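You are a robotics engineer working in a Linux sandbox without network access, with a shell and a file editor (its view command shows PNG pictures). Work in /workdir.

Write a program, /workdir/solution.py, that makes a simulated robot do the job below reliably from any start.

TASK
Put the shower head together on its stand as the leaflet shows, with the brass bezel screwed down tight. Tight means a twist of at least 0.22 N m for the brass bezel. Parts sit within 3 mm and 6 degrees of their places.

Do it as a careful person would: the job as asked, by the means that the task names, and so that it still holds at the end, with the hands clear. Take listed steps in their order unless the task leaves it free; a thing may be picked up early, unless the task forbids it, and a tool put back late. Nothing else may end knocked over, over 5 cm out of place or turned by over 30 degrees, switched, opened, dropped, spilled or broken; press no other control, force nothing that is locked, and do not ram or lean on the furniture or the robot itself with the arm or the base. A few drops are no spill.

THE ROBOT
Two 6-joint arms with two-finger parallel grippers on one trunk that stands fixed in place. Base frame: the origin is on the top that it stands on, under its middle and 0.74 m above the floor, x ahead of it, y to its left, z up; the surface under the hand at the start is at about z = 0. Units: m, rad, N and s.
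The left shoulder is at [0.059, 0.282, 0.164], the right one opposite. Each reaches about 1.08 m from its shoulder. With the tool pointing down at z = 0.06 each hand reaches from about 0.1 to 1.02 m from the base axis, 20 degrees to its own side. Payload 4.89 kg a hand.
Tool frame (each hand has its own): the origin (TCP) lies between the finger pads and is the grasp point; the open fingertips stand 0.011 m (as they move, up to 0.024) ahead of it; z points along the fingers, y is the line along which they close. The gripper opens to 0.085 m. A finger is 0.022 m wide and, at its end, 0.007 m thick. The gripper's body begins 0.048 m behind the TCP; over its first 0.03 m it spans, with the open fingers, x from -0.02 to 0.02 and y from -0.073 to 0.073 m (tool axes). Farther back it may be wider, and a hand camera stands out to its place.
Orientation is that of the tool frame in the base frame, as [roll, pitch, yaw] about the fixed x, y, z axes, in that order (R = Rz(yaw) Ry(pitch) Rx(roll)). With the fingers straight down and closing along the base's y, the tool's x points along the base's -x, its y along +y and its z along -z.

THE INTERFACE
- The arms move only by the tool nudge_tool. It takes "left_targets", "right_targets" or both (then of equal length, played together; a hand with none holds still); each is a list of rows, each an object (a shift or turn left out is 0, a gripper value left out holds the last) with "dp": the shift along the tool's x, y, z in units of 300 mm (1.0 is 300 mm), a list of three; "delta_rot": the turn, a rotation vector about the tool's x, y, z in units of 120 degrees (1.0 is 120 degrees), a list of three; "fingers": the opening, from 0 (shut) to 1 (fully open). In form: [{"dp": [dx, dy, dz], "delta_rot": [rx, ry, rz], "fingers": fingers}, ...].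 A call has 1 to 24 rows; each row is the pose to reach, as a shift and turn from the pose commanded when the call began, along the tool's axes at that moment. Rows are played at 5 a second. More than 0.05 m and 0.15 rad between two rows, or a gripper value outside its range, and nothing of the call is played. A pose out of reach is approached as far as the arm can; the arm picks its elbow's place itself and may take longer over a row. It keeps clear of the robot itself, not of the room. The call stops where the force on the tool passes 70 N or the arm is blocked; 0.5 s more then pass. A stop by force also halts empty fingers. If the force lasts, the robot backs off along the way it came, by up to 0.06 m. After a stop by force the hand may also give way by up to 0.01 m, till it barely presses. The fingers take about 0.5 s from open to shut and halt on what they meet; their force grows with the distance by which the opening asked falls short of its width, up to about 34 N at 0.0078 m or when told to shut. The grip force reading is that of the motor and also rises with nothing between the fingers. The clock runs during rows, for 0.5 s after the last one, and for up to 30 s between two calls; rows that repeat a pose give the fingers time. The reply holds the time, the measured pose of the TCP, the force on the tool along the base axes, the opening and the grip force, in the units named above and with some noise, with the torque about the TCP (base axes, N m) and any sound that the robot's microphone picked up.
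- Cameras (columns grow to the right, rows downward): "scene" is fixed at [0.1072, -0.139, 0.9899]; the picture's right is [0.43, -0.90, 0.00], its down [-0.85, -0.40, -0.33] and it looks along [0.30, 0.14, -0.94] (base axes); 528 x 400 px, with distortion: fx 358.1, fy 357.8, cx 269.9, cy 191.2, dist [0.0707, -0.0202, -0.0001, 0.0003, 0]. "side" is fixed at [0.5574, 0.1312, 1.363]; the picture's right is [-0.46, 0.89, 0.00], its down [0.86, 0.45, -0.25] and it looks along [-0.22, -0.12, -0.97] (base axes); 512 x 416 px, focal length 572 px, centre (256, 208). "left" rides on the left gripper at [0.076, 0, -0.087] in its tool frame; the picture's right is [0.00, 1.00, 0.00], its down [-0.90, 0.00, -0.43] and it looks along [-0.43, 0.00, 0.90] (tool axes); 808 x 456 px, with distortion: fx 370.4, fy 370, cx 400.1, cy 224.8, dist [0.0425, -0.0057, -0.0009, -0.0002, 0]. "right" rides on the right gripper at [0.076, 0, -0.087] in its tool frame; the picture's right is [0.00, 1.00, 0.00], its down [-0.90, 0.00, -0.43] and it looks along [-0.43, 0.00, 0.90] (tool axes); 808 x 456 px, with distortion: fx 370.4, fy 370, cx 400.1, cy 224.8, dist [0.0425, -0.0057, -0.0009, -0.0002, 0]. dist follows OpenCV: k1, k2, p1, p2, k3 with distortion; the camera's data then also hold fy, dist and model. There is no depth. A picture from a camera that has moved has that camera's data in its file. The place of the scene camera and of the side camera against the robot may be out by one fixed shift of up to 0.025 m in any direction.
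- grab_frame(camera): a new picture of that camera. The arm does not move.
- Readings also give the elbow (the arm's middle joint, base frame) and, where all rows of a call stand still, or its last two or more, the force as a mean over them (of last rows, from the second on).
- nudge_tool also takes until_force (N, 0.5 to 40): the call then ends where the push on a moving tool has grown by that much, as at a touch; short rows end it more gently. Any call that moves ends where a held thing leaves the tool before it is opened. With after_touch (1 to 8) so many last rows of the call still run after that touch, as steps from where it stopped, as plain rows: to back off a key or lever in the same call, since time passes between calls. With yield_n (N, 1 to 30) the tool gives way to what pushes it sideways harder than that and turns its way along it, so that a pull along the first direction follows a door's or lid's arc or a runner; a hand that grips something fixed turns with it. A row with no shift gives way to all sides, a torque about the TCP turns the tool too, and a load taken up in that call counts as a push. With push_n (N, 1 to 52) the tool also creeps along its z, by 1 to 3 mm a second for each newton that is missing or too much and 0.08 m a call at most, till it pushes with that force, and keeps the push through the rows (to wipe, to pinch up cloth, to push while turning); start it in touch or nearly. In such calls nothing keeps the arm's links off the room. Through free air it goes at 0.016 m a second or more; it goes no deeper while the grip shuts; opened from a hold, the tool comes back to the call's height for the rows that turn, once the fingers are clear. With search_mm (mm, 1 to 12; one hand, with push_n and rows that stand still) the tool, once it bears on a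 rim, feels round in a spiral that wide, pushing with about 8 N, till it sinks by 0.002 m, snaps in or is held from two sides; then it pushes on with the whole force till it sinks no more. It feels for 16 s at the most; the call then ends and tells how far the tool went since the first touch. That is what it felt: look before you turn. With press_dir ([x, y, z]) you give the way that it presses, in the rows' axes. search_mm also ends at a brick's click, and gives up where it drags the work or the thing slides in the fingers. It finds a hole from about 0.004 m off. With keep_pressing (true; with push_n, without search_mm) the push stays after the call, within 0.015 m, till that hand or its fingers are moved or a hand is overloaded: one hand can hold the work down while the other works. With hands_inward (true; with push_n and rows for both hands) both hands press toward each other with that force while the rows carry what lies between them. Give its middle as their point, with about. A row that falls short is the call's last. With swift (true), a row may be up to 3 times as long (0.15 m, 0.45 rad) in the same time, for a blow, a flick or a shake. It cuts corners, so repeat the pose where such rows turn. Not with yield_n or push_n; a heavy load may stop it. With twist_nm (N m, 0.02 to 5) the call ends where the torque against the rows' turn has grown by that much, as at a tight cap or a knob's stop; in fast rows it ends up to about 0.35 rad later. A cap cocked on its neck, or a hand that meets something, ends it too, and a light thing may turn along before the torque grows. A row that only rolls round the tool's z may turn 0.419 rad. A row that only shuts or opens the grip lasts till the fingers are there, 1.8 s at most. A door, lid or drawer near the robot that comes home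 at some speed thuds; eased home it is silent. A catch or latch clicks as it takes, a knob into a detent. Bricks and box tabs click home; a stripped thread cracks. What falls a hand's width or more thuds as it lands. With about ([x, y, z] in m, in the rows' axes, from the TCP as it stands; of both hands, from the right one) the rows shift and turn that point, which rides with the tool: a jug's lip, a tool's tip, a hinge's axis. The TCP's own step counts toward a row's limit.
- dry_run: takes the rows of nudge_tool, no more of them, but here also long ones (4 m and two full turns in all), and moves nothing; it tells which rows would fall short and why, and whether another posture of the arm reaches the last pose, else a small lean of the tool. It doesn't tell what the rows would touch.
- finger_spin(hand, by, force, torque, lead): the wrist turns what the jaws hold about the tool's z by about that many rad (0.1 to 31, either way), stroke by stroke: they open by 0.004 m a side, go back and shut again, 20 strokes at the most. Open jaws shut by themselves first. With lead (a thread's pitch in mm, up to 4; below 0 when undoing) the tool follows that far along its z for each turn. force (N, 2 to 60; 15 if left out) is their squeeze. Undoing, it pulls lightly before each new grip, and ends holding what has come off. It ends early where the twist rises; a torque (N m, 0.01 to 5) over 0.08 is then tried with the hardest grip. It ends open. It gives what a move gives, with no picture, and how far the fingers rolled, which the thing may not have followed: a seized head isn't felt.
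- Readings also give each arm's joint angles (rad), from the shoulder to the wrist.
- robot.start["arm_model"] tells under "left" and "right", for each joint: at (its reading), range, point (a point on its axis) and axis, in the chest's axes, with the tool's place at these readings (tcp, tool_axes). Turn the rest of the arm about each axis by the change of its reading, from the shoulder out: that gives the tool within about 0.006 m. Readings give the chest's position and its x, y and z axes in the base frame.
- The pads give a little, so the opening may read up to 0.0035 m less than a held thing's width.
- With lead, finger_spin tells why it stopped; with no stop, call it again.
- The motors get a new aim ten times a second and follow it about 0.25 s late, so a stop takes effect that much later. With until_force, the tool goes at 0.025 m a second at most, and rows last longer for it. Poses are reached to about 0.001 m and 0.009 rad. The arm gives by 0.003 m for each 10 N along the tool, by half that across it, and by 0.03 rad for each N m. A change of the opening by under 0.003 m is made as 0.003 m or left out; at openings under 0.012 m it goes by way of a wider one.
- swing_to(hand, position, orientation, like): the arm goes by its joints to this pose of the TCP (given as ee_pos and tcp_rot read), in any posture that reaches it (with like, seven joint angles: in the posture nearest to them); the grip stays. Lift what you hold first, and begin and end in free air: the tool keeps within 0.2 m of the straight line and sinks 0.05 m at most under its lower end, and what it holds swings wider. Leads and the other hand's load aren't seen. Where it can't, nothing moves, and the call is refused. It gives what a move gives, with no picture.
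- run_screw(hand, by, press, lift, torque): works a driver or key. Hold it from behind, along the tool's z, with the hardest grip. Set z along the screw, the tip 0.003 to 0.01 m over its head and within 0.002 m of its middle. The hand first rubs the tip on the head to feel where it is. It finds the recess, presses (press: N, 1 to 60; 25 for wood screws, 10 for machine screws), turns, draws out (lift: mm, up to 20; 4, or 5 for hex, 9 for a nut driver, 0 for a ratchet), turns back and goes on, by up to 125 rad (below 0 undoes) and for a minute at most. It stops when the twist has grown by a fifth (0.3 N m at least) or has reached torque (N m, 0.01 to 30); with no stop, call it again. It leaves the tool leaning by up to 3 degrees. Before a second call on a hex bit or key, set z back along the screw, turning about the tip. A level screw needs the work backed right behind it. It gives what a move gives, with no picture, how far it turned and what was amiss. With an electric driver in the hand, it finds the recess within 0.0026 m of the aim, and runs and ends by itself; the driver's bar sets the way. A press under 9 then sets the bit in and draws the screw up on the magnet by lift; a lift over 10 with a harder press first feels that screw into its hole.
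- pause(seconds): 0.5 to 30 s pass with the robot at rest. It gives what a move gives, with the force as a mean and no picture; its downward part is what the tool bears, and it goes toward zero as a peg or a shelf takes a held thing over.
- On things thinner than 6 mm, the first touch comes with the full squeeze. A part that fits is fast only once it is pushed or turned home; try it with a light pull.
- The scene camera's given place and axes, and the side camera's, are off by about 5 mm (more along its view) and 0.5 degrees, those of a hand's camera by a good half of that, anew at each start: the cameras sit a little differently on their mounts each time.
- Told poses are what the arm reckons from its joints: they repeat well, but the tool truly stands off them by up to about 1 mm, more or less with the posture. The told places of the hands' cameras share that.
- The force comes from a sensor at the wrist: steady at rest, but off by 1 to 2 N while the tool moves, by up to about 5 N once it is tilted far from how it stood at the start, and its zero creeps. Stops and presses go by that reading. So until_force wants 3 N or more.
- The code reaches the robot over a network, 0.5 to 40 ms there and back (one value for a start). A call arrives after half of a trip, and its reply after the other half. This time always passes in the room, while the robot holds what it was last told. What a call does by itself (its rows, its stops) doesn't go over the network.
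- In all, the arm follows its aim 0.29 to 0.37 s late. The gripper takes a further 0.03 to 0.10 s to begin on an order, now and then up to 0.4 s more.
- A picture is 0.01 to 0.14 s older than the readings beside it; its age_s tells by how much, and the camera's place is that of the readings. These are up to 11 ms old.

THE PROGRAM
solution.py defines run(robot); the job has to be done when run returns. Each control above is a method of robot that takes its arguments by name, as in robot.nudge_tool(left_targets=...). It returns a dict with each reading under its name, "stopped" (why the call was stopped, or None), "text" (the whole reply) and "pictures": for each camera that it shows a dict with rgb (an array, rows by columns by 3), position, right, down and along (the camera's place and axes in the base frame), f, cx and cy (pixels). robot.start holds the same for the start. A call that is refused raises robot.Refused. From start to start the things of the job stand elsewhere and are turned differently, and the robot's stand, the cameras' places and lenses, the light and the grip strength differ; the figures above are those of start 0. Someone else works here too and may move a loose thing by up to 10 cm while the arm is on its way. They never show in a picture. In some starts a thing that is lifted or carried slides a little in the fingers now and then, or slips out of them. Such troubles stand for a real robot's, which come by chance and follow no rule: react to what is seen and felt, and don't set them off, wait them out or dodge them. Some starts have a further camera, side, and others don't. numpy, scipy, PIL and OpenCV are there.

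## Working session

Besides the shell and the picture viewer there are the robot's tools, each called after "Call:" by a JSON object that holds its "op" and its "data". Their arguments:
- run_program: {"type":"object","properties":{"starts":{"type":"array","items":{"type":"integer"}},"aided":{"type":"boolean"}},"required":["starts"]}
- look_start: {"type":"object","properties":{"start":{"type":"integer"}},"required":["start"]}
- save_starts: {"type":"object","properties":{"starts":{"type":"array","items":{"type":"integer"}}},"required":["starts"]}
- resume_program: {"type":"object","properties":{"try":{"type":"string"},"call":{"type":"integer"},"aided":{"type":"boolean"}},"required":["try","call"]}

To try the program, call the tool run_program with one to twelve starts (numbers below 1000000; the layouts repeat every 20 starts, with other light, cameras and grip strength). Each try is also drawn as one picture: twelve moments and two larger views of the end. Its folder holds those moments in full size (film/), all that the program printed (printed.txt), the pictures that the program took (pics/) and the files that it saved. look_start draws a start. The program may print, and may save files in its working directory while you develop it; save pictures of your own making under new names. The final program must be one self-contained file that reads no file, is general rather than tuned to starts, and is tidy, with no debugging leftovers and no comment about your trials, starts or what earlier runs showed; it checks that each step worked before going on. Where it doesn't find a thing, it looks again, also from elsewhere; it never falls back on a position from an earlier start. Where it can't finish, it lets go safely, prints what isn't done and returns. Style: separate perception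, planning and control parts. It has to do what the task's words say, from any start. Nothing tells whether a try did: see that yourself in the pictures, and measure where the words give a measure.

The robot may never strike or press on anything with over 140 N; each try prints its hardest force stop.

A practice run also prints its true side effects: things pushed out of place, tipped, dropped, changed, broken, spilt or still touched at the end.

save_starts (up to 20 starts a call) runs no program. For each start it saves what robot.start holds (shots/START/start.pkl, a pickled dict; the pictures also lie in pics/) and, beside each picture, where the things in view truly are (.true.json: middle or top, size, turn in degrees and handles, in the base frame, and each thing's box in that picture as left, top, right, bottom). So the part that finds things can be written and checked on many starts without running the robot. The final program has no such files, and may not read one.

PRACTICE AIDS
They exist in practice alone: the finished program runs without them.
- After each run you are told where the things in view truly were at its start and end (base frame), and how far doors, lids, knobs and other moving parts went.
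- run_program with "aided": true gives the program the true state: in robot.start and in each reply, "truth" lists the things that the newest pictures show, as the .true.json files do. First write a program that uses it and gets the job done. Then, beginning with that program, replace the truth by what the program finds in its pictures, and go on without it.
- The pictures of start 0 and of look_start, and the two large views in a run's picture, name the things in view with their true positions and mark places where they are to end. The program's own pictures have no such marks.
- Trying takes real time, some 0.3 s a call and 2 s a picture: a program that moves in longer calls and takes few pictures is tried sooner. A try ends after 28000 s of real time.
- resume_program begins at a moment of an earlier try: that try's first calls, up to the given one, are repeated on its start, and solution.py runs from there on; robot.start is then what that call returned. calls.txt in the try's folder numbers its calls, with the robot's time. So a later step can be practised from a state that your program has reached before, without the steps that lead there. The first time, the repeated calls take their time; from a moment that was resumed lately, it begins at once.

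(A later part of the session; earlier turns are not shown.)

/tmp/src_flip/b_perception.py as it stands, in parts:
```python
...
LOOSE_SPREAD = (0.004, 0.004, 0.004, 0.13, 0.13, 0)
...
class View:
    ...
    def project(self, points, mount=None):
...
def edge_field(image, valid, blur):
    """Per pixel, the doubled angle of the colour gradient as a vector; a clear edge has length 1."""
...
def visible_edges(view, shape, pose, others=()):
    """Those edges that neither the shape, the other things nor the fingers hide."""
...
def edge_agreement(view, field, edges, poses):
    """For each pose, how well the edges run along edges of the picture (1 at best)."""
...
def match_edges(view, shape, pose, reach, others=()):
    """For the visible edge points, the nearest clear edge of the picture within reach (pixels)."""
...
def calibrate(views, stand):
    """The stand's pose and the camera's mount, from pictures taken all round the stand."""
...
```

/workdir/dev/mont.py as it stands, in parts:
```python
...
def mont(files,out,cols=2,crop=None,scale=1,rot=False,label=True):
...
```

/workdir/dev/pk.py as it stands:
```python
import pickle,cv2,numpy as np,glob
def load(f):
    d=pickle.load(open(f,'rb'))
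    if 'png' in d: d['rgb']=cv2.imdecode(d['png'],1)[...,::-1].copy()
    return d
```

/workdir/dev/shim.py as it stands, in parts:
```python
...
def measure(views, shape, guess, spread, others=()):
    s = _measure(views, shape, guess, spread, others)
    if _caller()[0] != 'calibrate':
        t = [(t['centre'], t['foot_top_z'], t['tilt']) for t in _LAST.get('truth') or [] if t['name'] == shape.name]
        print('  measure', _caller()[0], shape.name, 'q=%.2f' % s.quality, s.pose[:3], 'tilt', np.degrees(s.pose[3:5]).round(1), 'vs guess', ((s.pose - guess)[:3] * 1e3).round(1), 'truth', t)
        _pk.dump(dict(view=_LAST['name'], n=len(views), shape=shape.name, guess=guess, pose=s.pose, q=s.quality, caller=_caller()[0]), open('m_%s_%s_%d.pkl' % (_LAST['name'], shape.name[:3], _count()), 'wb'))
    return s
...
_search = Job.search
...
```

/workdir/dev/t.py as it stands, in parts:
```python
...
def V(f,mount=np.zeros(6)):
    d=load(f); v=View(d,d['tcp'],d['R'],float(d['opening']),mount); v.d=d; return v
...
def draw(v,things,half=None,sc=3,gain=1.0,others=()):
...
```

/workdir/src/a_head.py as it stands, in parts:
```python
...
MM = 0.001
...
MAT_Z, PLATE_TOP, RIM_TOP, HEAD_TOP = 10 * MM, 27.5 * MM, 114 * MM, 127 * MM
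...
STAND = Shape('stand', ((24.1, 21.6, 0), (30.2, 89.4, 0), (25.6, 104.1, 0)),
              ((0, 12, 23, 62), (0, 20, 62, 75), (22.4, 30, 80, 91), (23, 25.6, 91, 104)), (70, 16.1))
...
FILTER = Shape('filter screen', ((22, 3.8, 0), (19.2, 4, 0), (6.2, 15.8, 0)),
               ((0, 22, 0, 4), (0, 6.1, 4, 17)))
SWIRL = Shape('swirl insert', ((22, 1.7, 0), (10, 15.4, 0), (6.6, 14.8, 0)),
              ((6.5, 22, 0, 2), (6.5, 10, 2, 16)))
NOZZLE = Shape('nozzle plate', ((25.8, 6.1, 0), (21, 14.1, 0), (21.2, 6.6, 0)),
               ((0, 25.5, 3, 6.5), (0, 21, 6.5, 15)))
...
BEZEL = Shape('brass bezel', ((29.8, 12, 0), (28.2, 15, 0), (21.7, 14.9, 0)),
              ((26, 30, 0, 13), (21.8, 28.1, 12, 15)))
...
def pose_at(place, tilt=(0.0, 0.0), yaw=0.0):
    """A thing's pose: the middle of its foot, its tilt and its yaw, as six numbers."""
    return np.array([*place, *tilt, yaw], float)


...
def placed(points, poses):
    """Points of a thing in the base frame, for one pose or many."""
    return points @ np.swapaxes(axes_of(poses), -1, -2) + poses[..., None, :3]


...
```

Call:
{"op": "run_program", "data": {"starts": [264,265,266,267,268,269,270,271,272,273,274,253]}}

```text
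start 264: the program ran to its end; ended at 345 s after 231 calls; force stops 0; side effects: none; picture: runs/080_start264/film.png
truly, at the start (base frame, m): filter screen middle [0.268, 0.19, 0.019], turned 76.0 degrees; swirl insert middle [0.496, -0.047, 0.018], turned 43.0 degrees; nozzle plate middle [0.406, 0.207, 0.018], turned -21.0 degrees; sealing ring middle [0.315, -0.19, 0.021], turned -90.0 degrees; brass bezel middle [0.49, -0.159, 0.018], turned 122.0 degrees; shower head leaflet middle [0.657, -0.024, 0.133], turned -91.0 degrees; shower head shell middle [0.335, 0.015, 0.062], turned -90.0 degrees; shower head board middle [0.37, 0.015, 0.011], turned -90.0 degrees
truly, at the end (base frame, m): filter screen middle [0.336, 0.015, 0.105], turned 75.0 degrees; swirl insert middle [0.335, 0.015, 0.108], turned 44.0 degrees; nozzle plate middle [0.335, 0.015, 0.118], turned -22.0 degrees; sealing ring middle [0.335, 0.014, 0.104], turned -91.0 degrees; brass bezel middle [0.335, 0.015, 0.113], turned 118.0 degrees

start 265: the program ran to its end; ended at 378 s after 269 calls; force stops 0; side effects: none; picture: runs/080_start265/film.png
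truly, at the start (base frame, m): filter screen middle [0.264, 0.188, 0.019], turned -32.0 degrees; swirl insert middle [0.494, 0.076, 0.018], turned -18.0 degrees; nozzle plate middle [0.404, 0.175, 0.018], turned 171.0 degrees; sealing ring middle [0.315, -0.24, 0.021], turned -90.0 degrees; brass bezel middle [0.41, -0.249, 0.018], turned 99.0 degrees; shower head leaflet middle [0.657, -0.046, 0.133], turned -92.0 degrees; shower head shell middle [0.335, -0.035, 0.062], turned -90.0 degrees; shower head board middle [0.37, -0.035, 0.011], turned -90.0 degrees
truly, at the end (base frame, m): filter screen middle [0.335, -0.035, 0.105], turned -32.0 degrees; swirl insert middle [0.335, -0.035, 0.108], turned -18.0 degrees; nozzle plate middle [0.335, -0.035, 0.118], turned 173.0 degrees; sealing ring middle [0.334, -0.035, 0.104], turned -91.0 degrees; brass bezel middle [0.335, -0.035, 0.113], turned 93.0 degrees

start 266: the program ran to its end; ended at 330 s after 238 calls; force stops 0; side effects: none; picture: runs/080_start266/film.png
truly, at the start (base frame, m): filter screen middle [0.234, 0.138, 0.019], turned 143.0 degrees; swirl insert middle [0.509, -0.002, 0.018], turned -170.0 degrees; nozzle plate middle [0.356, 0.202, 0.018], turned -118.0 degrees; sealing ring middle [0.315, -0.19, 0.021], turned -90.0 degrees; brass bezel middle [0.432, -0.152, 0.018], turned 165.0 degrees; shower head leaflet middle [0.666, 0.031, 0.133], turned -90.0 degrees; shower head shell middle [0.335, 0.015, 0.062], turned -90.0 degrees; shower head board middle [0.37, 0.015, 0.011], turned -90.0 degrees
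truly, at the end (base frame, m): filter screen middle [0.335, 0.015, 0.105], turned 143.0 degrees; swirl insert middle [0.335, 0.015, 0.108], turned -168.0 degrees; nozzle plate middle [0.335, 0.015, 0.118], turned -119.0 degrees; sealing ring middle [0.335, 0.016, 0.104], turned -89.0 degrees; brass bezel middle [0.335, 0.015, 0.113], turned 161.0 degrees

start 267: the program ran to its end; ended at 351 s after 247 calls; force stops 0; side effects: none; picture: runs/080_start267/film.png
truly, at the start (base frame, m): filter screen middle [0.226, 0.061, 0.019], turned -77.0 degrees; swirl insert middle [0.494, 0.018, 0.018], turned 27.0 degrees; nozzle plate middle [0.346, 0.148, 0.018], turned 150.0 degrees; sealing ring middle [0.315, -0.19, 0.021], turned -90.0 degrees; brass bezel middle [0.467, -0.127, 0.018], turned -97.0 degrees; shower head leaflet middle [0.65, -0.093, 0.133], turned -91.0 degrees; shower head shell middle [0.335, 0.015, 0.062], turned -90.0 degrees; shower head board middle [0.37, 0.015, 0.011], turned -90.0 degrees
truly, at the end (base frame, m): filter screen middle [0.336, 0.015, 0.105], turned -77.0 degrees; swirl insert middle [0.336, 0.015, 0.108], turned 28.0 degrees; nozzle plate middle [0.335, 0.015, 0.118], turned 149.0 degrees; sealing ring middle [0.335, 0.015, 0.104], turned -97.0 degrees; brass bezel middle [0.335, 0.015, 0.113], turned -107.0 degrees

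start 268: the program ran to its end; ended at 370 s after 274 calls; force stops 0; side effects: none; picture: runs/080_start268/film.png
truly, at the start (base frame, m): filter screen middle [0.252, -0.149, 0.019], turned 34.0 degrees; swirl insert middle [0.453, -0.065, 0.018], turned 154.0 degrees; nozzle plate middle [0.485, 0.035, 0.018], turned -178.0 degrees; sealing ring middle [0.315, -0.24, 0.021], turned -90.0 degrees; brass bezel middle [0.444, -0.227, 0.018], turned 14.0 degrees; shower head leaflet middle [0.636, 0.001, 0.133], turned -90.0 degrees; shower head shell middle [0.335, -0.035, 0.062], turned -90.0 degrees; shower head board middle [0.37, -0.035, 0.011], turned -90.0 degrees
truly, at the end (base frame, m): filter screen middle [0.334, -0.035, 0.105], turned 37.0 degrees; swirl insert middle [0.335, -0.035, 0.108], turned 161.0 degrees; nozzle plate middle [0.335, -0.035, 0.118], turned -177.0 degrees; sealing ring middle [0.335, -0.036, 0.104], turned -86.0 degrees; brass bezel middle [0.335, -0.035, 0.113], turned 4.0 degrees

start 269: the program ran to its end; ended at 379 s after 253 calls; force stops 0; side effects: none; picture: runs/080_start269/film.png
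truly, at the start (base frame, m): filter screen middle [0.242, 0.027, 0.019], turned -16.0 degrees; swirl insert middle [0.452, -0.047, 0.018], turned 53.0 degrees; nozzle plate middle [0.471, -0.243, 0.018], turned -137.0 degrees; sealing ring middle [0.315, -0.29, 0.021], turned -90.0 degrees; brass bezel middle [0.35, -0.21, 0.018], turned 179.0 degrees; shower head shell middle [0.335, -0.085, 0.062], turned -90.0 degrees; shower head board middle [0.37, -0.085, 0.011], turned -90.0 degrees; shower head leaflet middle [0.661, -0.005, 0.133], turned -87.0 degrees
truly, at the end (base frame, m): filter screen middle [0.335, -0.085, 0.105], turned -16.0 degrees; swirl insert middle [0.335, -0.084, 0.108], turned 52.0 degrees; nozzle plate middle [0.335, -0.085, 0.118], turned -138.0 degrees; sealing ring middle [0.336, -0.085, 0.104], turned -93.0 degrees; brass bezel middle [0.335, -0.085, 0.113], turned 172.0 degrees

start 270: the program ran to its end; ended at 359 s after 255 calls; force stops 0; side effects: none; picture: runs/080_start270/film.png
truly, at the start (base frame, m): filter screen middle [0.259, 0.234, 0.019], turned 100.0 degrees; swirl insert middle [0.392, -0.136, 0.018], turned -96.0 degrees; nozzle plate middle [0.405, 0.208, 0.018], turned -64.0 degrees; sealing ring middle [0.265, -0.14, 0.021], turned -90.0 degrees; brass bezel middle [0.448, 0.021, 0.018], turned -14.0 degrees; shower head leaflet middle [0.604, 0.082, 0.133], turned -90.0 degrees
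truly, at the end (base frame, m): filter screen middle [0.285, 0.064, 0.105], turned 101.0 degrees; swirl insert middle [0.285, 0.064, 0.108], turned -101.0 degrees; nozzle plate middle [0.285, 0.064, 0.118], turned -63.0 degrees; sealing ring middle [0.286, 0.065, 0.104], turned -92.0 degrees; brass bezel middle [0.285, 0.065, 0.113], turned -18.0 degrees

start 271: the program ran to its end; ended at 384 s after 257 calls; force stops 0; side effects: none; picture: runs/080_start271/film.png
truly, at the start (base frame, m): filter screen middle [0.121, -0.03, 0.019], turned 146.0 degrees; swirl insert middle [0.356, -0.22, 0.018], turned 18.0 degrees; nozzle plate middle [0.289, 0.121, 0.018], turned -168.0 degrees; sealing ring middle [0.215, -0.29, 0.021], turned -90.0 degrees; brass bezel middle [0.34, -0.3, 0.018], turned -90.0 degrees; shower head leaflet middle [0.553, -0.064, 0.133], turned -85.0 degrees; shower head shell middle [0.235, -0.085, 0.062], turned -90.0 degrees; shower head board middle [0.27, -0.085, 0.011], turned -90.0 degrees
truly, at the end (base frame, m): filter screen middle [0.234, -0.085, 0.105], turned 146.0 degrees; swirl insert middle [0.235, -0.085, 0.108], turned 15.0 degrees; nozzle plate middle [0.234, -0.085, 0.118], turned -169.0 degrees; sealing ring middle [0.235, -0.084, 0.104], turned -89.0 degrees; brass bezel middle [0.235, -0.085, 0.113], turned -98.0 degrees

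start 272: the program ran to its end; ended at 445 s after 299 calls; force stops 0; side effects: none; picture: runs/080_start272/film.png
truly, at the start (base frame, m): filter screen middle [0.189, 0.088, 0.019], turned 78.0 degrees; swirl insert middle [0.379, 0.022, 0.018], turned 63.0 degrees; nozzle plate middle [0.38, -0.119, 0.018], turned 29.0 degrees; sealing ring middle [0.215, -0.29, 0.021], turned -90.0 degrees; brass bezel middle [0.225, -0.21, 0.018], turned -74.0 degrees; shower head leaflet middle [0.554, -0.05, 0.133], turned -86.0 degrees; shower head board middle [0.27, -0.085, 0.011], turned -90.0 degrees; shower head shell middle [0.235, -0.085, 0.062], turned -90.0 degrees
truly, at the end (base frame, m): filter screen middle [0.235, -0.086, 0.105], turned 77.0 degrees; swirl insert middle [0.236, -0.085, 0.108], turned 63.0 degrees; nozzle plate middle [0.235, -0.085, 0.118], turned 33.0 degrees; sealing ring middle [0.235, -0.086, 0.104], turned -88.0 degrees; brass bezel middle [0.235, -0.085, 0.113], turned -79.0 degrees

start 273: the program ran to its end; ended at 441 s after 301 calls; force stops 0; side effects: none; picture: runs/080_start273/film.png
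truly, at the start (base frame, m): filter screen middle [0.158, 0.046, 0.019], turned -179.0 degrees; swirl insert middle [0.402, -0.205, 0.018], turned -76.0 degrees; nozzle plate middle [0.356, -0.081, 0.018], turned 27.0 degrees; sealing ring middle [0.215, -0.29, 0.021], turned -90.0 degrees; brass bezel middle [0.31, -0.298, 0.018], turned -19.0 degrees; shower head leaflet middle [0.557, -0.188, 0.133], turned -85.0 degrees; shower head shell middle [0.235, -0.085, 0.062], turned -90.0 degrees; shower head board middle [0.27, -0.085, 0.011], turned -90.0 degrees
truly, at the end (base frame, m): filter screen middle [0.235, -0.085, 0.105], turned -173.0 degrees; swirl insert middle [0.236, -0.084, 0.108], turned -76.0 degrees; nozzle plate middle [0.235, -0.084, 0.118], turned 25.0 degrees; sealing ring middle [0.236, -0.084, 0.104], turned -92.0 degrees; brass bezel middle [0.235, -0.085, 0.113], turned 3.0 degrees

start 274: the program ran to its end; ended at 443 s after 315 calls; force stops 0; side effects: none; picture: runs/080_start274/film.png
truly, at the start (base frame, m): filter screen middle [0.294, 0.207, 0.019], turned -3.0 degrees; swirl insert middle [0.481, 0.095, 0.018], turned 138.0 degrees; nozzle plate middle [0.473, 0.284, 0.018], turned -63.0 degrees; sealing ring middle [0.315, -0.14, 0.021], turned -90.0 degrees; brass bezel middle [0.404, -0.138, 0.018], turned 132.0 degrees; shower head leaflet middle [0.672, 0.152, 0.133], turned -91.0 degrees
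truly, at the end (base frame, m): filter screen middle [0.336, 0.065, 0.105], turned -4.0 degrees; swirl insert middle [0.335, 0.065, 0.108], turned 137.0 degrees; nozzle plate middle [0.335, 0.065, 0.118], turned -59.0 degrees; sealing ring middle [0.335, 0.066, 0.104], turned -90.0 degrees; brass bezel middle [0.335, 0.065, 0.113], turned 127.0 degrees

start 253: the program ran to its end; ended at 513 s after 414 calls; force stops 0; side effects: none; picture: runs/080_start253/film.png
truly, at the start (base frame, m): filter screen middle [0.158, 0.046, 0.019], turned -179.0 degrees; swirl insert middle [0.402, -0.205, 0.018], turned -76.0 degrees; nozzle plate middle [0.356, -0.081, 0.018], turned 27.0 degrees; sealing ring middle [0.215, -0.29, 0.021], turned -90.0 degrees; brass bezel middle [0.31, -0.298, 0.018], turned -19.0 degrees; shower head leaflet middle [0.557, -0.188, 0.133], turned -85.0 degrees; shower head shell middle [0.235, -0.085, 0.062], turned -90.0 degrees; shower head board middle [0.27, -0.085, 0.011], turned -90.0 degrees
truly, at the end (base frame, m): filter screen middle [0.236, -0.085, 0.105], turned -180.0 degrees; swirl insert middle [0.236, -0.085, 0.108], turned -77.0 degrees; nozzle plate middle [0.235, -0.085, 0.118], turned 29.0 degrees; sealing ring middle [0.235, -0.084, 0.104], turned -94.0 degrees; brass bezel middle [0.235, -0.085, 0.113], turned -22.0 degrees
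```

```bash
cd /workdir && for r in runs/080*; do echo "${r#runs/} $(grep -E 'roll<tighten' $r/printed.txt | grep -o 'Tz=\S* w=\S*' | tr '\n' ' ' | sed 's/Tz=//g;s/ w=/\//g') $(grep -h 'took a twist' $r/printed.txt | cut -c27-)"; grep -E '^(filter|swirl|nozzle|sealing|brass|Checking|Stopped|Traceback)' $r/printed.txt | sed 's/^/      /'; done; grep -E '^EVT' runs/080_start253/printed.txt | cut -c1-120; grep -E '^EVT' runs/080_start273/printed.txt | cut -c1-120 | tail -12
```

```text
080_start253 0.01/58.3 0.00/58.3 0.40/58.3  0.40 N m.
      swirl insert: it does not go down to its seat
      nozzle plate: the fingers do not hold it
      nozzle plate: the fingers do not hold it
080_start264 0.05/59.3 0.07/59.3 0.24/59.3 0.60/58.7  0.60 N m.
080_start265 0.00/59.5 0.00/59.5 0.16/59.5 0.16/59.2 0.76/59.2  0.76 N m.
      nozzle plate: it is no longer where it was seen
080_start266 0.03/59.1 0.04/59.1 0.16/59.1 0.48/58.8  0.48 N m.
080_start267 0.04/59.6 0.03/59.6 0.23/59.6 0.36/59.2  0.36 N m.
080_start268 0.03/59.6 0.04/59.6 0.24/59.6 0.08/58.9 0.68/59.2  0.68 N m.
      sealing ring: the right hand did not get through: stopped in row 5 (right hand): the held thing left the tool; the commanded pose is now the measured one
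080_start269 0.05/58.5 0.04/58.5 0.18/58.5 0.74/59.3  0.74 N m.
      brass bezel: the right hand did not get through: stopped in row 5 (right hand): the held thing left the tool; the commanded pose is now the measured one
080_start270 0.03/59.0 0.03/59.0 0.06/59.0 0.59/58.3  0.59 N m.
080_start271 0.03/58.5 0.04/58.5 0.21/58.5 0.95/58.8  0.95 N m.
      nozzle plate: the left hand did not get through: stopped in row 5 (left hand): the held thing left the tool; the commanded pose is now the measured one
080_start272 0.04/58.5 0.05/58.5 0.06/58.5 0.85/58.5  0.85 N m.
      nozzle plate: it is no longer where it was seen
080_start273 0.04/59.7 0.04/59.7 0.14/59.7 0.18/58.8 0.60/59.7  0.60 N m.
      sealing ring: the right hand did not get through: stopped in row 5 (right hand): the held thing left the tool; the commanded pose is now the measured one
      brass bezel: the right hand did not get through: stopped in row 3 (right hand): the held thing left the tool; the commanded pose is now the measured one
      brass bezel: the right hand did not get through: stopped in row 5 (right hand): the held thing left the tool; the commanded pose is now the measured one
080_start274 0.04/59.6 0.04/59.6 0.13/59.6 0.47/59.6  0.47 N m.
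      nozzle plate: it is no longer where it was seen
EVT found filter screen [166.  46.  10.] []
EVT take filter screen left [155.9  46.4  13.1] [0. 0.] yaw 0 0 False []
EVT lowered filter screen 98.6
EVT stand filter screen 95.8 []
EVT found swirl insert [ 400. -207.   10.] []
EVT take swirl insert right [ 402.8 -205.7   10. ] [0. 0.] yaw 0 0 False []
EVT lowered swirl insert 112.1
EVT lowered swirl insert 112.7
EVT lowered swirl insert 111.7
EVT stand swirl insert None []
EVT found swirl insert [ 400. -207.   10.] []
EVT take swirl insert right [ 402.4 -205.7   10.2] [0. 0.] yaw 0 0 False []
EVT lowered swirl insert 99.7
EVT stand swirl insert 99.5 []
EVT found nozzle plate [354. -84.  10.] []
EVT take nozzle plate right [357.  -81.7   9.2] [0. 0.] yaw -45 0 False []
EVT stand nozzle plate None []
EVT found nozzle plate [367.  -9.  10.] []
EVT take nozzle plate left [364.   -6.9  13.2] [0. 0.] yaw 0 0 False []
EVT stand nozzle plate None []
EVT found nozzle plate [366.  -7.  10.] []
EVT take nozzle plate left [364.3  -5.4  13. ] [0. 0.] yaw 0 0 False []
EVT lowered nozzle plate 114.2
EVT lowered nozzle plate 115.6
EVT lowered nozzle plate 115.4
EVT stand nozzle plate 110.7 []
EVT found sealing ring [ 221. -291.    9.] []
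EVT take sealing ring right [ 216.  -290.8   18.6] [0. 0.] yaw 0 1 True []
EVT lowered sealing ring 120.2
EVT stand sealing ring 102.2 []
EVT found brass bezel [ 313. -300.    0.] []
EVT take brass bezel right [ 310.5 -298.4    9.8] [0. 0.] yaw 0 0 False []
EVT lowered brass bezel 112.0
EVT stand brass bezel 111.5 []
EVT stand brass bezel 105.8 []
EVT stand sealing ring 101.9 []
EVT found brass bezel [ 310. -298.   10.] []
EVT take brass bezel right [ 310.3 -296.8   10.1] [0. 0.] yaw 0 0 False []
EVT stand brass bezel None []
EVT found brass bezel [ 310. -295.   10.] []
EVT take brass bezel right [ 310.7 -294.7    9.9] [0. 0.] yaw 0 0 False []
EVT stand brass bezel None []
EVT found brass bezel [ 329. -338.   10.] []
EVT take brass bezel right [ 329.1 -337.6   10.2] [0. 0.] yaw 0 0 False []
EVT lowered brass bezel 112.8
EVT stand brass bezel 112.2 []
EVT stand brass bezel 106.0 []
```

```bash
cd /workdir && ls runs/080_start253/*.pkl | head -14; ls dev; grep -h 'EVT cal' runs/078_start253/printed.txt; sed -n 1,40p dev/t18.py 2>/dev/null | cut -c1-200
```

```text
runs/080_start253/m_v011_approach_fil_1.pkl
runs/080_start253/m_v012_approach_fil_2.pkl
runs/080_start253/m_v013_carry_fil_3.pkl
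runs/080_start253/m_v013_carry_sta_4.pkl
runs/080_start253/m_v015_views_round_foo_5.pkl
runs/080_start253/m_v018_approach_swi_6.pkl
runs/080_start253/m_v019_carry_sta_8.pkl
runs/080_start253/m_v019_carry_swi_7.pkl
runs/080_start253/m_v020_carry_sta_10.pkl
runs/080_start253/m_v020_carry_swi_9.pkl
runs/080_start253/m_v021_carry_sta_12.pkl
runs/080_start253/m_v021_carry_swi_11.pkl
runs/080_start253/m_v023_views_round_foo_13.pkl
runs/080_start253/m_v026_approach_swi_14.pkl
build.sh
c1.py
c2.py
drop.py
e1.py
e10.py
e11.py
e12.py
e13.py
e14.py
e15.py
e16.py
e17.py
e2.py
e3.py
e4.py
e5.py
e6.py
e7.py
e8.py
e9.py
ev.sh
geo.py
lg.sh
lib0.py
lib1.py
mont.py
pk.py
shim.py
show.py
t.py
t1.py
t10.py
t11.py
t12.py
t13.py
t14.py
t15.py
t16.py
t17.py
t18.py
t19.py
t2.py
t20.py
t3.py
t4.py
t5.py
t6.py
t7.py
t8.py
t9.py
tw.py
v1.sh
var.sh
x1.py
x10.py
x11.py
x12.py
x13.py
x14.py
x15.py
x16.py
x17.py
x2.py
x3.py
x4.py
x5.py
x6.py
x7.py
x8.py
x9.py
EVT cal left [234.5201 -84.7799   9.9875   0.       0.      -0.3329] [-3.7633  1.7266  6.4746  7.3756  3.6559  3.3682]
EVT cal right [235.9487 -85.683   10.0406   0.       0.      -3.9888] [-2.1565 -0.9747  2.7964 -0.3516 -5.0667  4.6205]
from t import *
ims=[]
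for r in sorted(glob.glob('/workdir/runs/050_*'))+sorted(glob.glob('/workdir/runs/047_*')):
    out=[]
    for f in sorted(glob.glob(r+'/v*_views_round.pkl'))[-2:]:
        v=VV(f); st=v.d['stand']; a0=np.arctan2(*(v.origin-st[:3])[1::-1]); a=a0+np.linspace(-0.9,0.9,40)
        best=[]
        for z in np.arange(98,111,0.5):
            p=np.c_[st[0]+0.0297*np.cos(a),st[1]+0.0297*np.sin(a),0*a+z*MM]; best.append(sample(v.tint,v.project(p))@[0,1,0.5])
        out.append(np.median(np.max(best,0)))
        c=v.project(np.r_[st[0]+0.03*np.cos(a0),st[1]+0.03*np.sin(a0),0.104]); im=np.clip(v.rgb[...,::-1]*255*1.4,0,255).astype(np.uint8)
        ims.append(cv2.warpAffine(im,np.array([[3,0,(50-c[0])*3],[0,3,(15-c[1])*3]]),(300,120),flags=cv2.INTER_CUBIC))
    print(r[-12:],np.round(out,2))
mont(ims[:24],'/workdir/pics/t.png',cols=4)
```

```bash
cd /workdir && cat dev/t.py dev/mont.py; ls runs/080_start253/v0*.pkl | head -12; cat > dev/t21.py <<'P'
from t import *
for r in sorted(glob.glob('/workdir/runs/080_*')+glob.glob('/workdir/runs/060_*')+glob.glob('/workdir/runs/047_*')):
    M={}
    for f in sorted(glob.glob(r+'/v*_views_round.pkl'))[6:]+sorted(glob.glob(r+'/v*_search.pkl'))[:2]:
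        d=pickle.load(open(f,'rb')); M.setdefault(d['side'],(d['mount'],d['stand']))
    print(r[-12:],*[(s[0],(M[s][0]*1e3).round(1).tolist()) for s in sorted(M)], ((M['left'][1]-M['right'][1])*1e3).round(1)[[0,1,5]])
P
cd dev && python3 t21.py
```

```text
import sys,glob,os,time; sys.path.insert(0,'/workdir/dev')
from pk import load
from mont import mont
for f in sorted(glob.glob('/workdir/src/[a-c]_*.py')): exec(compile(open(f).read(),f,'exec'))
np.set_printoptions(precision=2,suppress=True,linewidth=200)
def V(f,mount=np.zeros(6)):
    d=load(f); v=View(d,d['tcp'],d['R'],float(d['opening']),mount); v.d=d; return v
RUNS=[r for r in sorted(glob.glob('/workdir/runs/02[678]_*')) if os.path.exists(r+'/stand_right_80.pkl')]
def truth(r):
    T={}
    for s in('left','right'):
        for t in load(f'{r}/survey_{s}.pkl')['truth']: T[t['name']]=t
    T['stand']=np.array(T['sealing ring']['centre'])*[1,1,0]+[0.02,0.205,0.01]
    return T
def draw(v,things,half=None,sc=3,gain=1.0,others=()):
    im=np.clip(v.rgb[...,::-1]*255*gain,0,255).astype(np.uint8); im[v.free==0,2]+=40
    c=v.project(things[0][1][:3]+UP*things[0][0].height/2) if half else None
    if half:
        M=np.array([[sc,0,(half-c[0])*sc],[0,sc,(half-c[1])*sc]]); im=cv2.warpAffine(im,M,(2*half*sc,2*half*sc),flags=cv2.INTER_CUBIC)
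    else: M=np.array([[sc,0,0],[0,sc,0.]]); im=cv2.warpAffine(im,M,(808*sc,456*sc),flags=cv2.INTER_CUBIC)
    for sh,p in things:
        for u in v.project(placed(visible_edges(v,sh,p,others)[0],p)): cv2.circle(im,tuple(np.round(M@[*u,1]).astype(int)),1,(0,255,0),-1)
    return im
def VV(f):
    d=load(f); v=View(d,d['tcp'],d['R'],float(d['opening']),d['mount']); v.d=d; return v
def M(f):
    import pickle
    m=pickle.load(open(f,'rb')); v=VV(os.path.dirname(f)+'/'+m['view']+'.pkl'); m['sh']=[s for s in(FILTER,SWIRL,NOZZLE,RING,BEZEL,HOLDER,STAND) if s.name==m['shape']][0]; return m,v
import sys,cv2,numpy as np
def mont(files,out,cols=2,crop=None,scale=1,rot=False,label=True):
    ims=[]
    for f in files:
        im=cv2.imread(f) if isinstance(f,str) else f
        if crop: im=im[crop[1]:crop[3],crop[0]:crop[2]]
        if rot: im=im[::-1,::-1]
        im=cv2.resize(im,None,fx=scale,fy=scale,interpolation=cv2.INTER_CUBIC if scale>=1 else cv2.INTER_AREA)
        if label and isinstance(f,str): cv2.putText(im,'/'.join(f.split('/')[-2:])[:-4],(4,14),0,0.45,(0,255,255),1)
        ims.append(im)
    h=max(i.shape[0] for i in ims); w=max(i.shape[1] for i in ims)
    ims=[cv2.copyMakeBorder(i,0,h-i.shape[0],0,w-i.shape[1],0) for i in ims]
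    while len(ims)%cols: ims.append(np.zeros_like(ims[0]))
    cv2.imwrite(out,np.vstack([np.hstack(ims[i:i+cols]) for i in range(0,len(ims),cols)]))
if __name__=='__main__':
    import argparse
    a=argparse.ArgumentParser(); a.add_argument('files',nargs='+'); a.add_argument('-o',default='/tmp/m.png'); a.add_argument('-c',type=int,default=2); a.add_argument('-s',type=float,default=1); a.add_argument('--crop',type=int,nargs=4); a.add_argument('-r',action='store_true')
    a=a.parse_args(); mont(a.files,a.o,a.c,a.crop,a.s,a.r)
runs/080_start253/v001_survey.pkl
runs/080_start253/v002_survey.pkl
runs/080_start253/v003_views_round.pkl
runs/080_start253/v004_views_round.pkl
runs/080_start253/v005_views_round.pkl
runs/080_start253/v006_views_round.pkl
runs/080_start253/v007_views_round.pkl
runs/080_start253/v008_views_round.pkl
runs/080_start253/v009_search.pkl
runs/080_start253/v010_search.pkl
runs/080_start253/v011_approach.pkl
runs/080_start253/v012_approach.pklTraceback (most recent call last):
  File "/workdir/dev/t21.py", line 5, in <module>
    d=pickle.load(open(f,'rb')); M.setdefault(d['side'],(d['mount'],d['stand']))
      ^^^^^^
NameError: name 'pickle' is not defined. Did you forget to import 'pickle'?
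```

```bash
cd /workdir/dev && sed -i 's/^from t import \*/from t import *\nimport pickle/' t21.py && python3 t21.py; cat > t22.py <<'P'
from t import *
r='/workdir/runs/080_start253'; ims=[]
for side,names,later in(('left',('v003','v004','v005'),'v011_approach'),('right',('v006','v007','v008'),'v018_approach')):
    d=load(f'{r}/{later}.pkl')
    for n in names:
        v=V(f'{r}/{n}_views_round.pkl',d['mount']); ims.append(draw(v,[(STAND,d['stand'])],half=150,sc=1,gain=1.3))
        m=match_edges(v,STAND,d['stand'],2.5); g=((v.project(placed(m[0],d['stand']))-m[1])*m[2]).sum(1)
        print(side,n,[(int(h),int((abs(m[0][:,2]/MM-h)<.1).sum()),round(float(np.mean(g[abs(m[0][:,2]/MM-h)<.1])),2),round(float(np.std(g[abs(m[0][:,2]/MM-h)<.1])),2)) for h in (16.1,21.6,89.4,104.1)])
mont(ims,'/workdir/pics/t.png',cols=3,scale=1.4)
P
python3 t22.py
```

```text
047_start200 ('l', [-1.2, -1.7, -5.5, -5.6, -0.5, -1.2]) ('r', [1.5, 0.8, 2.2, -9.2, 6.6, -0.6]) [ 0.9  1.7 -0.5]
047_start201 ('l', [2.7, -4.2, 5.8, 1.1, -4.8, 1.6]) ('r', [1.8, -0.8, -5.1, -0.3, -0.7, 5.5]) [ 0.9 -0.5  5.4]
047_start202 ('l', [-3.7, 0.6, 0.4, -2.5, -5.7, 5.5]) ('r', [-0.8, 0.6, 1.2, 1.0, -2.9, -0.3]) [-0.4 -0.  -0.1]
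047_start203 ('l', [-0.7, -0.9, -2.2, -5.0, 11.7, -15.6]) ('r', [3.2, 1.5, 0.9, -0.8, -6.2, 0.5]) [ 2.2 -1.6 30. ]
047_start204 ('l', [1.2, -0.1, -3.7, -5.1, 1.1, 1.0]) ('r', [-0.1, 0.5, 0.0, 0.2, 3.0, 8.4]) [-0.5  0.6 -4.1]
047_start205 ('l', [3.6, 1.4, -3.2, -2.2, 1.8, 2.9]) ('r', [0.7, -1.3, -10.2, -1.3, 1.8, -4.2]) [-1.2 -0.1 -7.7]
047_start206 ('l', [-1.0, -0.3, 2.9, -2.7, -0.1, 6.3]) ('r', [1.8, -0.3, -2.6, -6.5, -0.2, 8.2]) [ 1.4  0.1 -3.4]
047_start207 ('l', [-3.7, 0.7, -3.7, -5.6, 6.1, -4.1]) ('r', [3.5, 1.6, -2.0, -0.8, -7.5, 23.4]) [ 0.3 -3.  27.4]
047_start208 ('l', [-1.2, 0.1, -5.8, -4.1, 1.5, 1.3]) ('r', [-3.0, 0.2, 2.2, -6.9, 6.1, -15.1]) [  1.    0.2 -16.2]
047_start209 ('l', [-0.5, 1.0, 1.9, 4.7, -3.8, -0.8]) ('r', [-0.6, -1.1, -4.2, -6.2, -1.3, 7.7]) [-1.4  0.6  5.6]
047_start210 ('l', [-3.7, -1.4, 1.3, -7.9, 20.7, -33.6]) ('r', [-1.3, 1.8, -1.5, -4.0, 2.5, -15.2]) [-1.8 -0.7 21.9]
047_start211 ('l', [2.0, 0.1, -5.1, -3.1, 4.8, -8.8]) ('r', [-0.2, -0.4, 0.7, 0.1, -11.1, 13.0]) [-1.3 -0.8 21.5]
060_start240 ('l', [-3.1, 1.0, 1.2, -3.5, 6.8, 0.6]) ('r', [0.0, -0.9, -1.8, 0.4, -2.1, -1.0]) [ 1.2  0.9 -0.3]
060_start241 ('l', [0.9, -0.5, -0.4, -2.0, -9.3, 14.0]) ('r', [4.2, -0.8, -1.1, -4.0, -5.6, 11.5]) [ -1.4  -0.7 -10.1]
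060_start242 ('l', [-0.9, -0.5, 1.6, -3.5, 2.9, -4.2]) ('r', [1.2, -1.6, 0.7, -0.7, 0.3, 7.0]) [ 0.1  0.8 10.4]
060_start243 ('l', [2.0, -1.8, 6.4, -4.6, -1.4, 14.1]) ('r', [1.0, -1.1, -1.7, -5.1, 1.6, 10.2]) [-0.9  0.2 -8.2]
060_start244 ('l', [-0.6, -0.7, -0.9, 0.4, 5.5, -16.5]) ('r', [1.8, 1.0, -0.8, -0.2, 0.9, -2.8]) [1.5 0.5 7.9]
060_start245 ('l', [-0.0, -1.4, 2.3, -0.5, -6.4, 5.6]) ('r', [0.1, 0.5, 1.7, -11.4, -0.0, -9.8]) [  0.8  -1.  -14.6]
060_start246 ('l', [-1.6, 0.1, -1.5, -3.0, -3.0, 0.8]) ('r', [-0.1, -0.4, -0.9, -2.3, 3.1, -4.0]) [ 0.5  1.6 -1.3]
060_start247 ('l', [-1.9, -1.2, -4.2, -1.5, 6.6, 1.0]) ('r', [-1.0, -0.2, -0.4, 1.7, 0.3, -2.9]) [-1.5 -0.3  1. ]
060_start248 ('l', [-2.0, 0.0, 1.7, 1.5, -3.5, 7.2]) ('r', [2.1, 0.1, 2.6, 8.5, -9.2, 7.3]) [-0.4 -1.3  0.4]
060_start249 ('l', [-0.2, -5.9, 3.4, -6.9, 1.2, 9.1]) ('r', [0.2, 2.8, 6.4, -0.8, -0.5, 10.7]) [-0.1 -1.8  2.8]
060_start250 ('l', [0.8, -0.1, 0.8, -3.5, -0.2, 0.9]) ('r', [0.8, 0.6, -5.9, -1.9, 2.5, 3.6]) [-0.2  2.   3. ]
060_start251 ('l', [-3.4, -0.2, 1.7, -4.3, 2.3, 5.4]) ('r', [-0.3, 2.3, -3.5, -2.1, -2.0, 0.3]) [-0.8  1.6  3.1]
080_start253 ('l', [-3.6, 0.1, 5.6, -0.5, -0.8, -1.0]) ('r', [-1.2, -1.1, 2.9, -0.3, -9.7, 14.0]) [-3.6  0.7 10.9]
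080_start264 ('l', [1.7, -0.7, -0.1, -2.9, -5.6, 11.2]) ('r', [0.4, 3.7, 3.9, -8.1, 3.3, -2.9]) [  0.5   1.5 -13.9]
080_start265 ('l', [-0.3, 0.2, -1.7, -4.7, -5.3, 13.4]) ('r', [4.1, 1.9, 3.0, -0.3, -1.4, 10.9]) [ 0.6  1.2 -0.2]
080_start266 ('l', [1.4, -0.0, 3.0, -4.8, -4.4, 6.2]) ('r', [1.6, 1.0, -3.7, -0.6, 5.2, -3.4]) [ -1.   -1.8 -17.6]
080_start267 ('l', [-2.6, 2.5, 1.3, -0.3, 3.7, -0.1]) ('r', [2.7, 0.1, 5.6, -7.4, -2.9, 3.9]) [-0.9  1.1 14.9]
080_start268 ('l', [-1.2, 1.3, -0.6, 0.6, -2.1, 9.2]) ('r', [1.8, 2.3, -4.0, -5.1, 3.5, -6.2]) [  0.8   0.7 -19.5]
080_start269 ('l', [-2.3, -0.7, 2.3, -10.2, 7.7, -17.6]) ('r', [1.7, -0.5, -0.7, -2.1, 0.6, 0.1]) [-0.  -2.3 14.7]
080_start270 ('l', [-1.8, 0.9, 1.5, -2.7, 2.1, 1.3]) ('r', [-1.4, 2.0, 0.1, -4.2, 6.9, -5.5]) [ -0.6   1.7 -17.5]
080_start271 ('l', [-0.3, 1.1, -4.2, -8.3, -5.6, 9.0]) ('r', [-0.4, 0.2, -2.8, 0.2, -1.5, -6.9]) [  1.3  -0.2 -16. ]
080_start272 ('l', [-0.1, 2.4, 4.4, -5.9, -6.2, 1.4]) ('r', [1.6, 1.2, -3.7, -5.0, -5.9, 13.3]) [ 1.5  0.3 11.6]
080_start273 ('l', [-4.7, 0.9, -4.0, -2.6, 3.9, 4.3]) ('r', [-1.0, -0.6, -6.2, 0.7, -2.5, 6.3]) [-1.1 -1.4  3.3]
080_start274 ('l', [2.2, 0.8, 3.2, 1.0, -4.2, 0.7]) ('r', [-3.6, 2.3, -3.4, -5.5, 5.0, -10.1]) [ -1.   -2.  -16.2]
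left v003 [(16, 123, 0.04, 0.47), (21, 22, 0.61, 1.32), (89, 55, 0.18, 1.14), (104, 81, -0.36, 1.51)]
left v004 [(16, 117, -0.06, 1.23), (21, 31, 0.88, 0.3), (89, 57, -0.09, 1.16), (104, 81, 0.97, 1.15)]
left v005 [(16, 126, -0.09, 0.34), (21, 16, 1.06, 0.91), (89, 56, 0.47, 1.2), (104, 81, -0.22, 1.41)]
right v006 [(16, 114, -0.66, 1.0), (21, 32, 0.48, 1.41), (89, 53, -0.32, 1.64), (104, 75, -0.24, 1.39)]
right v007 [(16, 123, -0.51, 0.69), (21, 33, 1.81, 0.54), (89, 58, 0.1, 0.65), (104, 78, -0.78, 1.54)]
right v008 [(16, 113, -0.38, 0.97), (21, 31, 0.49, 1.44), (89, 44, -0.23, 1.62), (104, 69, -1.05, 1.4)]
```

View /workdir/pics/t.png

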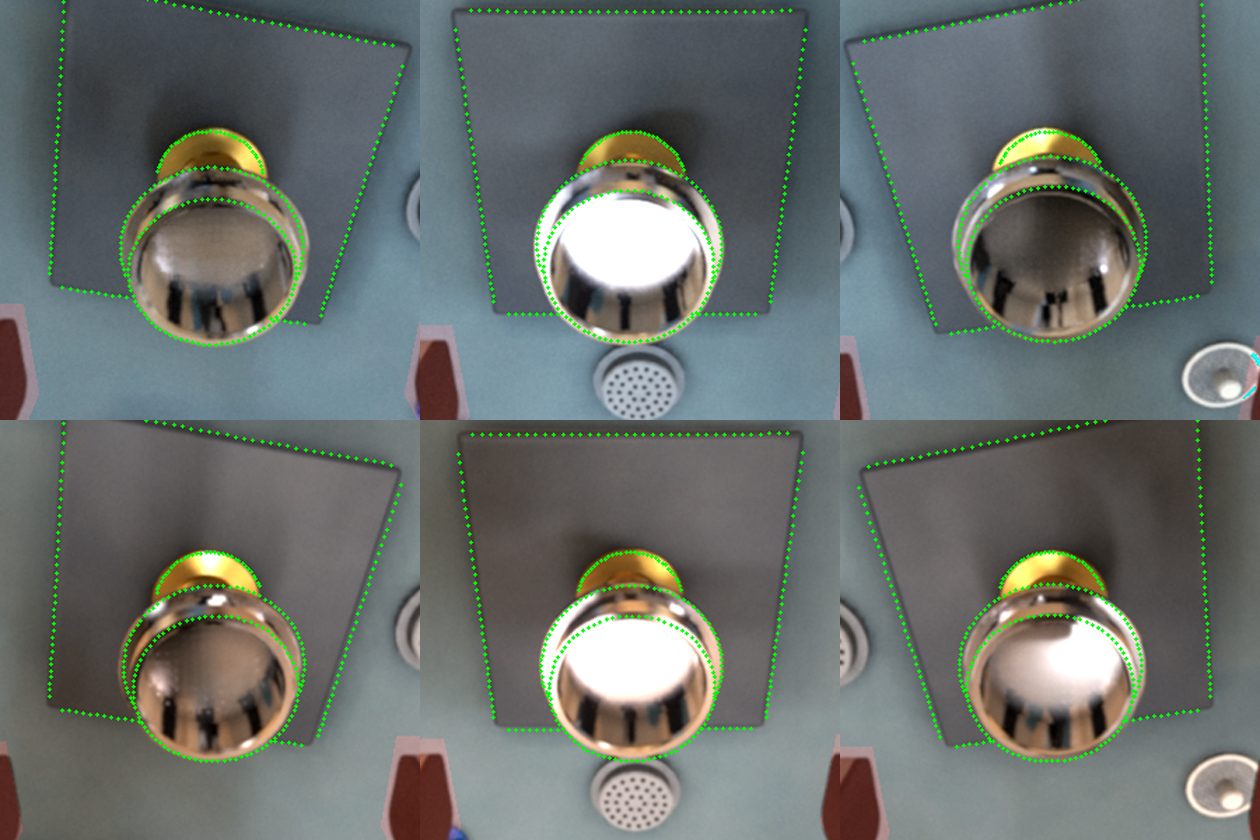

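```bash
cd /workdir/dev && cat > t23.py <<'P'
from t import *
import pickle
def qual(views,pose):
    return np.mean([edge_agreement(v,edge_field(v.lab,v.free,0.6),visible_edges(v,STAND,pose),pose) for v in views])
def sets(r):
    F=sorted(glob.glob(r+'/v*_views_round.pkl'))[:6]
    for fs in (F[:3],F[3:]):
        views=[V(f) for f in fs]; guess=pose_at((*np.mean([v.d['tcp'] for v in views],0)[:2],MAT_Z))
        yield views[0].d['side'],views,guess
def loose_z(r,side,mount):
    out=[]
    for f in sorted(glob.glob(r+'/m_*approach*.pkl')):
        m=pickle.load(open(f,'rb')); d=load(r+'/'+m['view']+'.pkl')
        sh=[s for s in(FILTER,SWIRL,NOZZLE,BEZEL) if s.name==m['shape']]
        if d['side']!=side or not sh or m['q']<0.7 or abs(m['pose'][2]-0.01)>0.005 or np.linalg.norm(m['pose'][3:5])>0.06: continue
        v=V(r+'/'+m['view']+'.pkl',mount); out.append(measure([v],sh[0],m['pose'],LOOSE_SPREAD).pose[2]*1e3-10)
        if len(out)==2: break
    return np.array(out)
if __name__=='__main__':
  r='/workdir/runs/080_start253'
  for side,views,guess in sets(r):
    for k in range(5):
        for v in views: v.mount=np.zeros(6)
        g=guess+np.r_[np.random.default_rng(k).normal(0,0.002,2)*(k>0),0,0,0,0]
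        t=time.time(); per=[measure([v],STAND,g,np.array([0.004,0.004,0.003,0,0,0.02])) for v in views]
        pose,mount=calibrate(views,g)
        print(side,[( (p.pose[:3]*1e3).round(1).tolist(),round(p.quality,2)) for p in per]); print('   ',pose*1e3,mount*1e3,'q %.3f'%qual(views,pose),loose_z(r,side,mount),'%.1fs'%(time.time()-t))
P
python3 t23.py
```

```text
left [([236.9, -81.7, 14.9], 0.64), ([230.2, -81.3, 17.9], 0.76), ([229.4, -86.8, 14.6], 0.66)]
    [233.62 -84.93   9.97   0.     0.    -0.98] [-3.61  0.    5.56 -0.86 -0.7  -1.14] q 0.660 [3.12 3.1 ] 4.0s
left [([237.6, -79.6, 18.2], 0.7), ([230.2, -81.3, 17.9], 0.76), ([229.4, -86.8, 14.6], 0.66)]
    [234.66 -84.81  10.08   0.     0.    -9.92] [-2.79 -0.31  9.01 -5.27 -4.52  7.38] q 0.734 [0.12 0.23] 3.0s
left [([237.6, -79.6, 18.2], 0.7), ([230.1, -81.3, 18.0], 0.76), ([229.4, -86.8, 14.6], 0.66)]
    [234.66 -84.81  10.08   0.     0.    -9.81] [-2.78 -0.3   9.   -5.24 -4.54  7.35] q 0.734 [0.14 0.23] 3.3s
left [([237.6, -79.6, 18.2], 0.7), ([230.2, -81.3, 17.9], 0.76), ([231.3, -87.0, 15.1], 0.65)]
    [234.68 -84.81  10.08   0.     0.    -8.86] [-2.82 -0.29  9.   -5.23 -4.26  6.28] q 0.733 [0.17 0.19] 3.1s
left [([236.9, -81.7, 14.9], 0.64), ([230.2, -81.3, 18.0], 0.76), ([229.4, -86.8, 14.5], 0.66)]
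    [233.63 -84.92   9.97   0.     0.    -0.59] [-3.49  0.09  5.57 -0.53 -1.14 -1.58] q 0.662 [3.09 3.14] 3.1s
right [([238.9, -84.6, 13.1], 0.77), ([235.4, -82.7, 13.0], 0.83), ([232.6, -85.3, 13.0], 0.78)]
    [235.8  -85.66   9.95   0.     0.   -14.83] [-1.19 -1.1   2.89 -0.42 -9.92 14.26] q 0.788 [0.13 0.2 ] 3.0s
right [([238.9, -84.6, 13.0], 0.77), ([235.4, -82.7, 13.0], 0.83), ([232.6, -85.3, 13.0], 0.78)]
    [235.8  -85.66   9.95   0.     0.   -14.73] [-1.2  -1.11  2.88 -0.4  -9.87 14.06] q 0.788 [0.07 0.15] 3.0s
right [([238.9, -84.6, 13.1], 0.77), ([235.4, -82.7, 13.0], 0.83), ([232.6, -85.3, 13.0], 0.78)]
    [235.81 -85.67   9.96   0.     0.   -14.97] [-1.24 -1.09  2.88 -0.41 -9.76 14.37] q 0.788 [0.13 0.24] 3.0s
right [([238.9, -84.6, 13.0], 0.77), ([235.4, -82.7, 13.0], 0.83), ([232.6, -85.3, 13.0], 0.78)]
    [235.8  -85.67   9.95   0.     0.   -15.05] [-1.2  -1.1   2.89 -0.42 -9.93 14.43] q 0.789 [0.08 0.15] 3.1s
right [([238.9, -84.6, 13.0], 0.77), ([235.4, -82.7, 13.0], 0.83), ([232.6, -85.3, 13.0], 0.78)]
    [235.8  -85.67   9.95   0.     0.   -14.87] [-1.19 -1.07  2.9  -0.26 -9.91 14.15] q 0.787 [0.08 0.16] 3.2s
```

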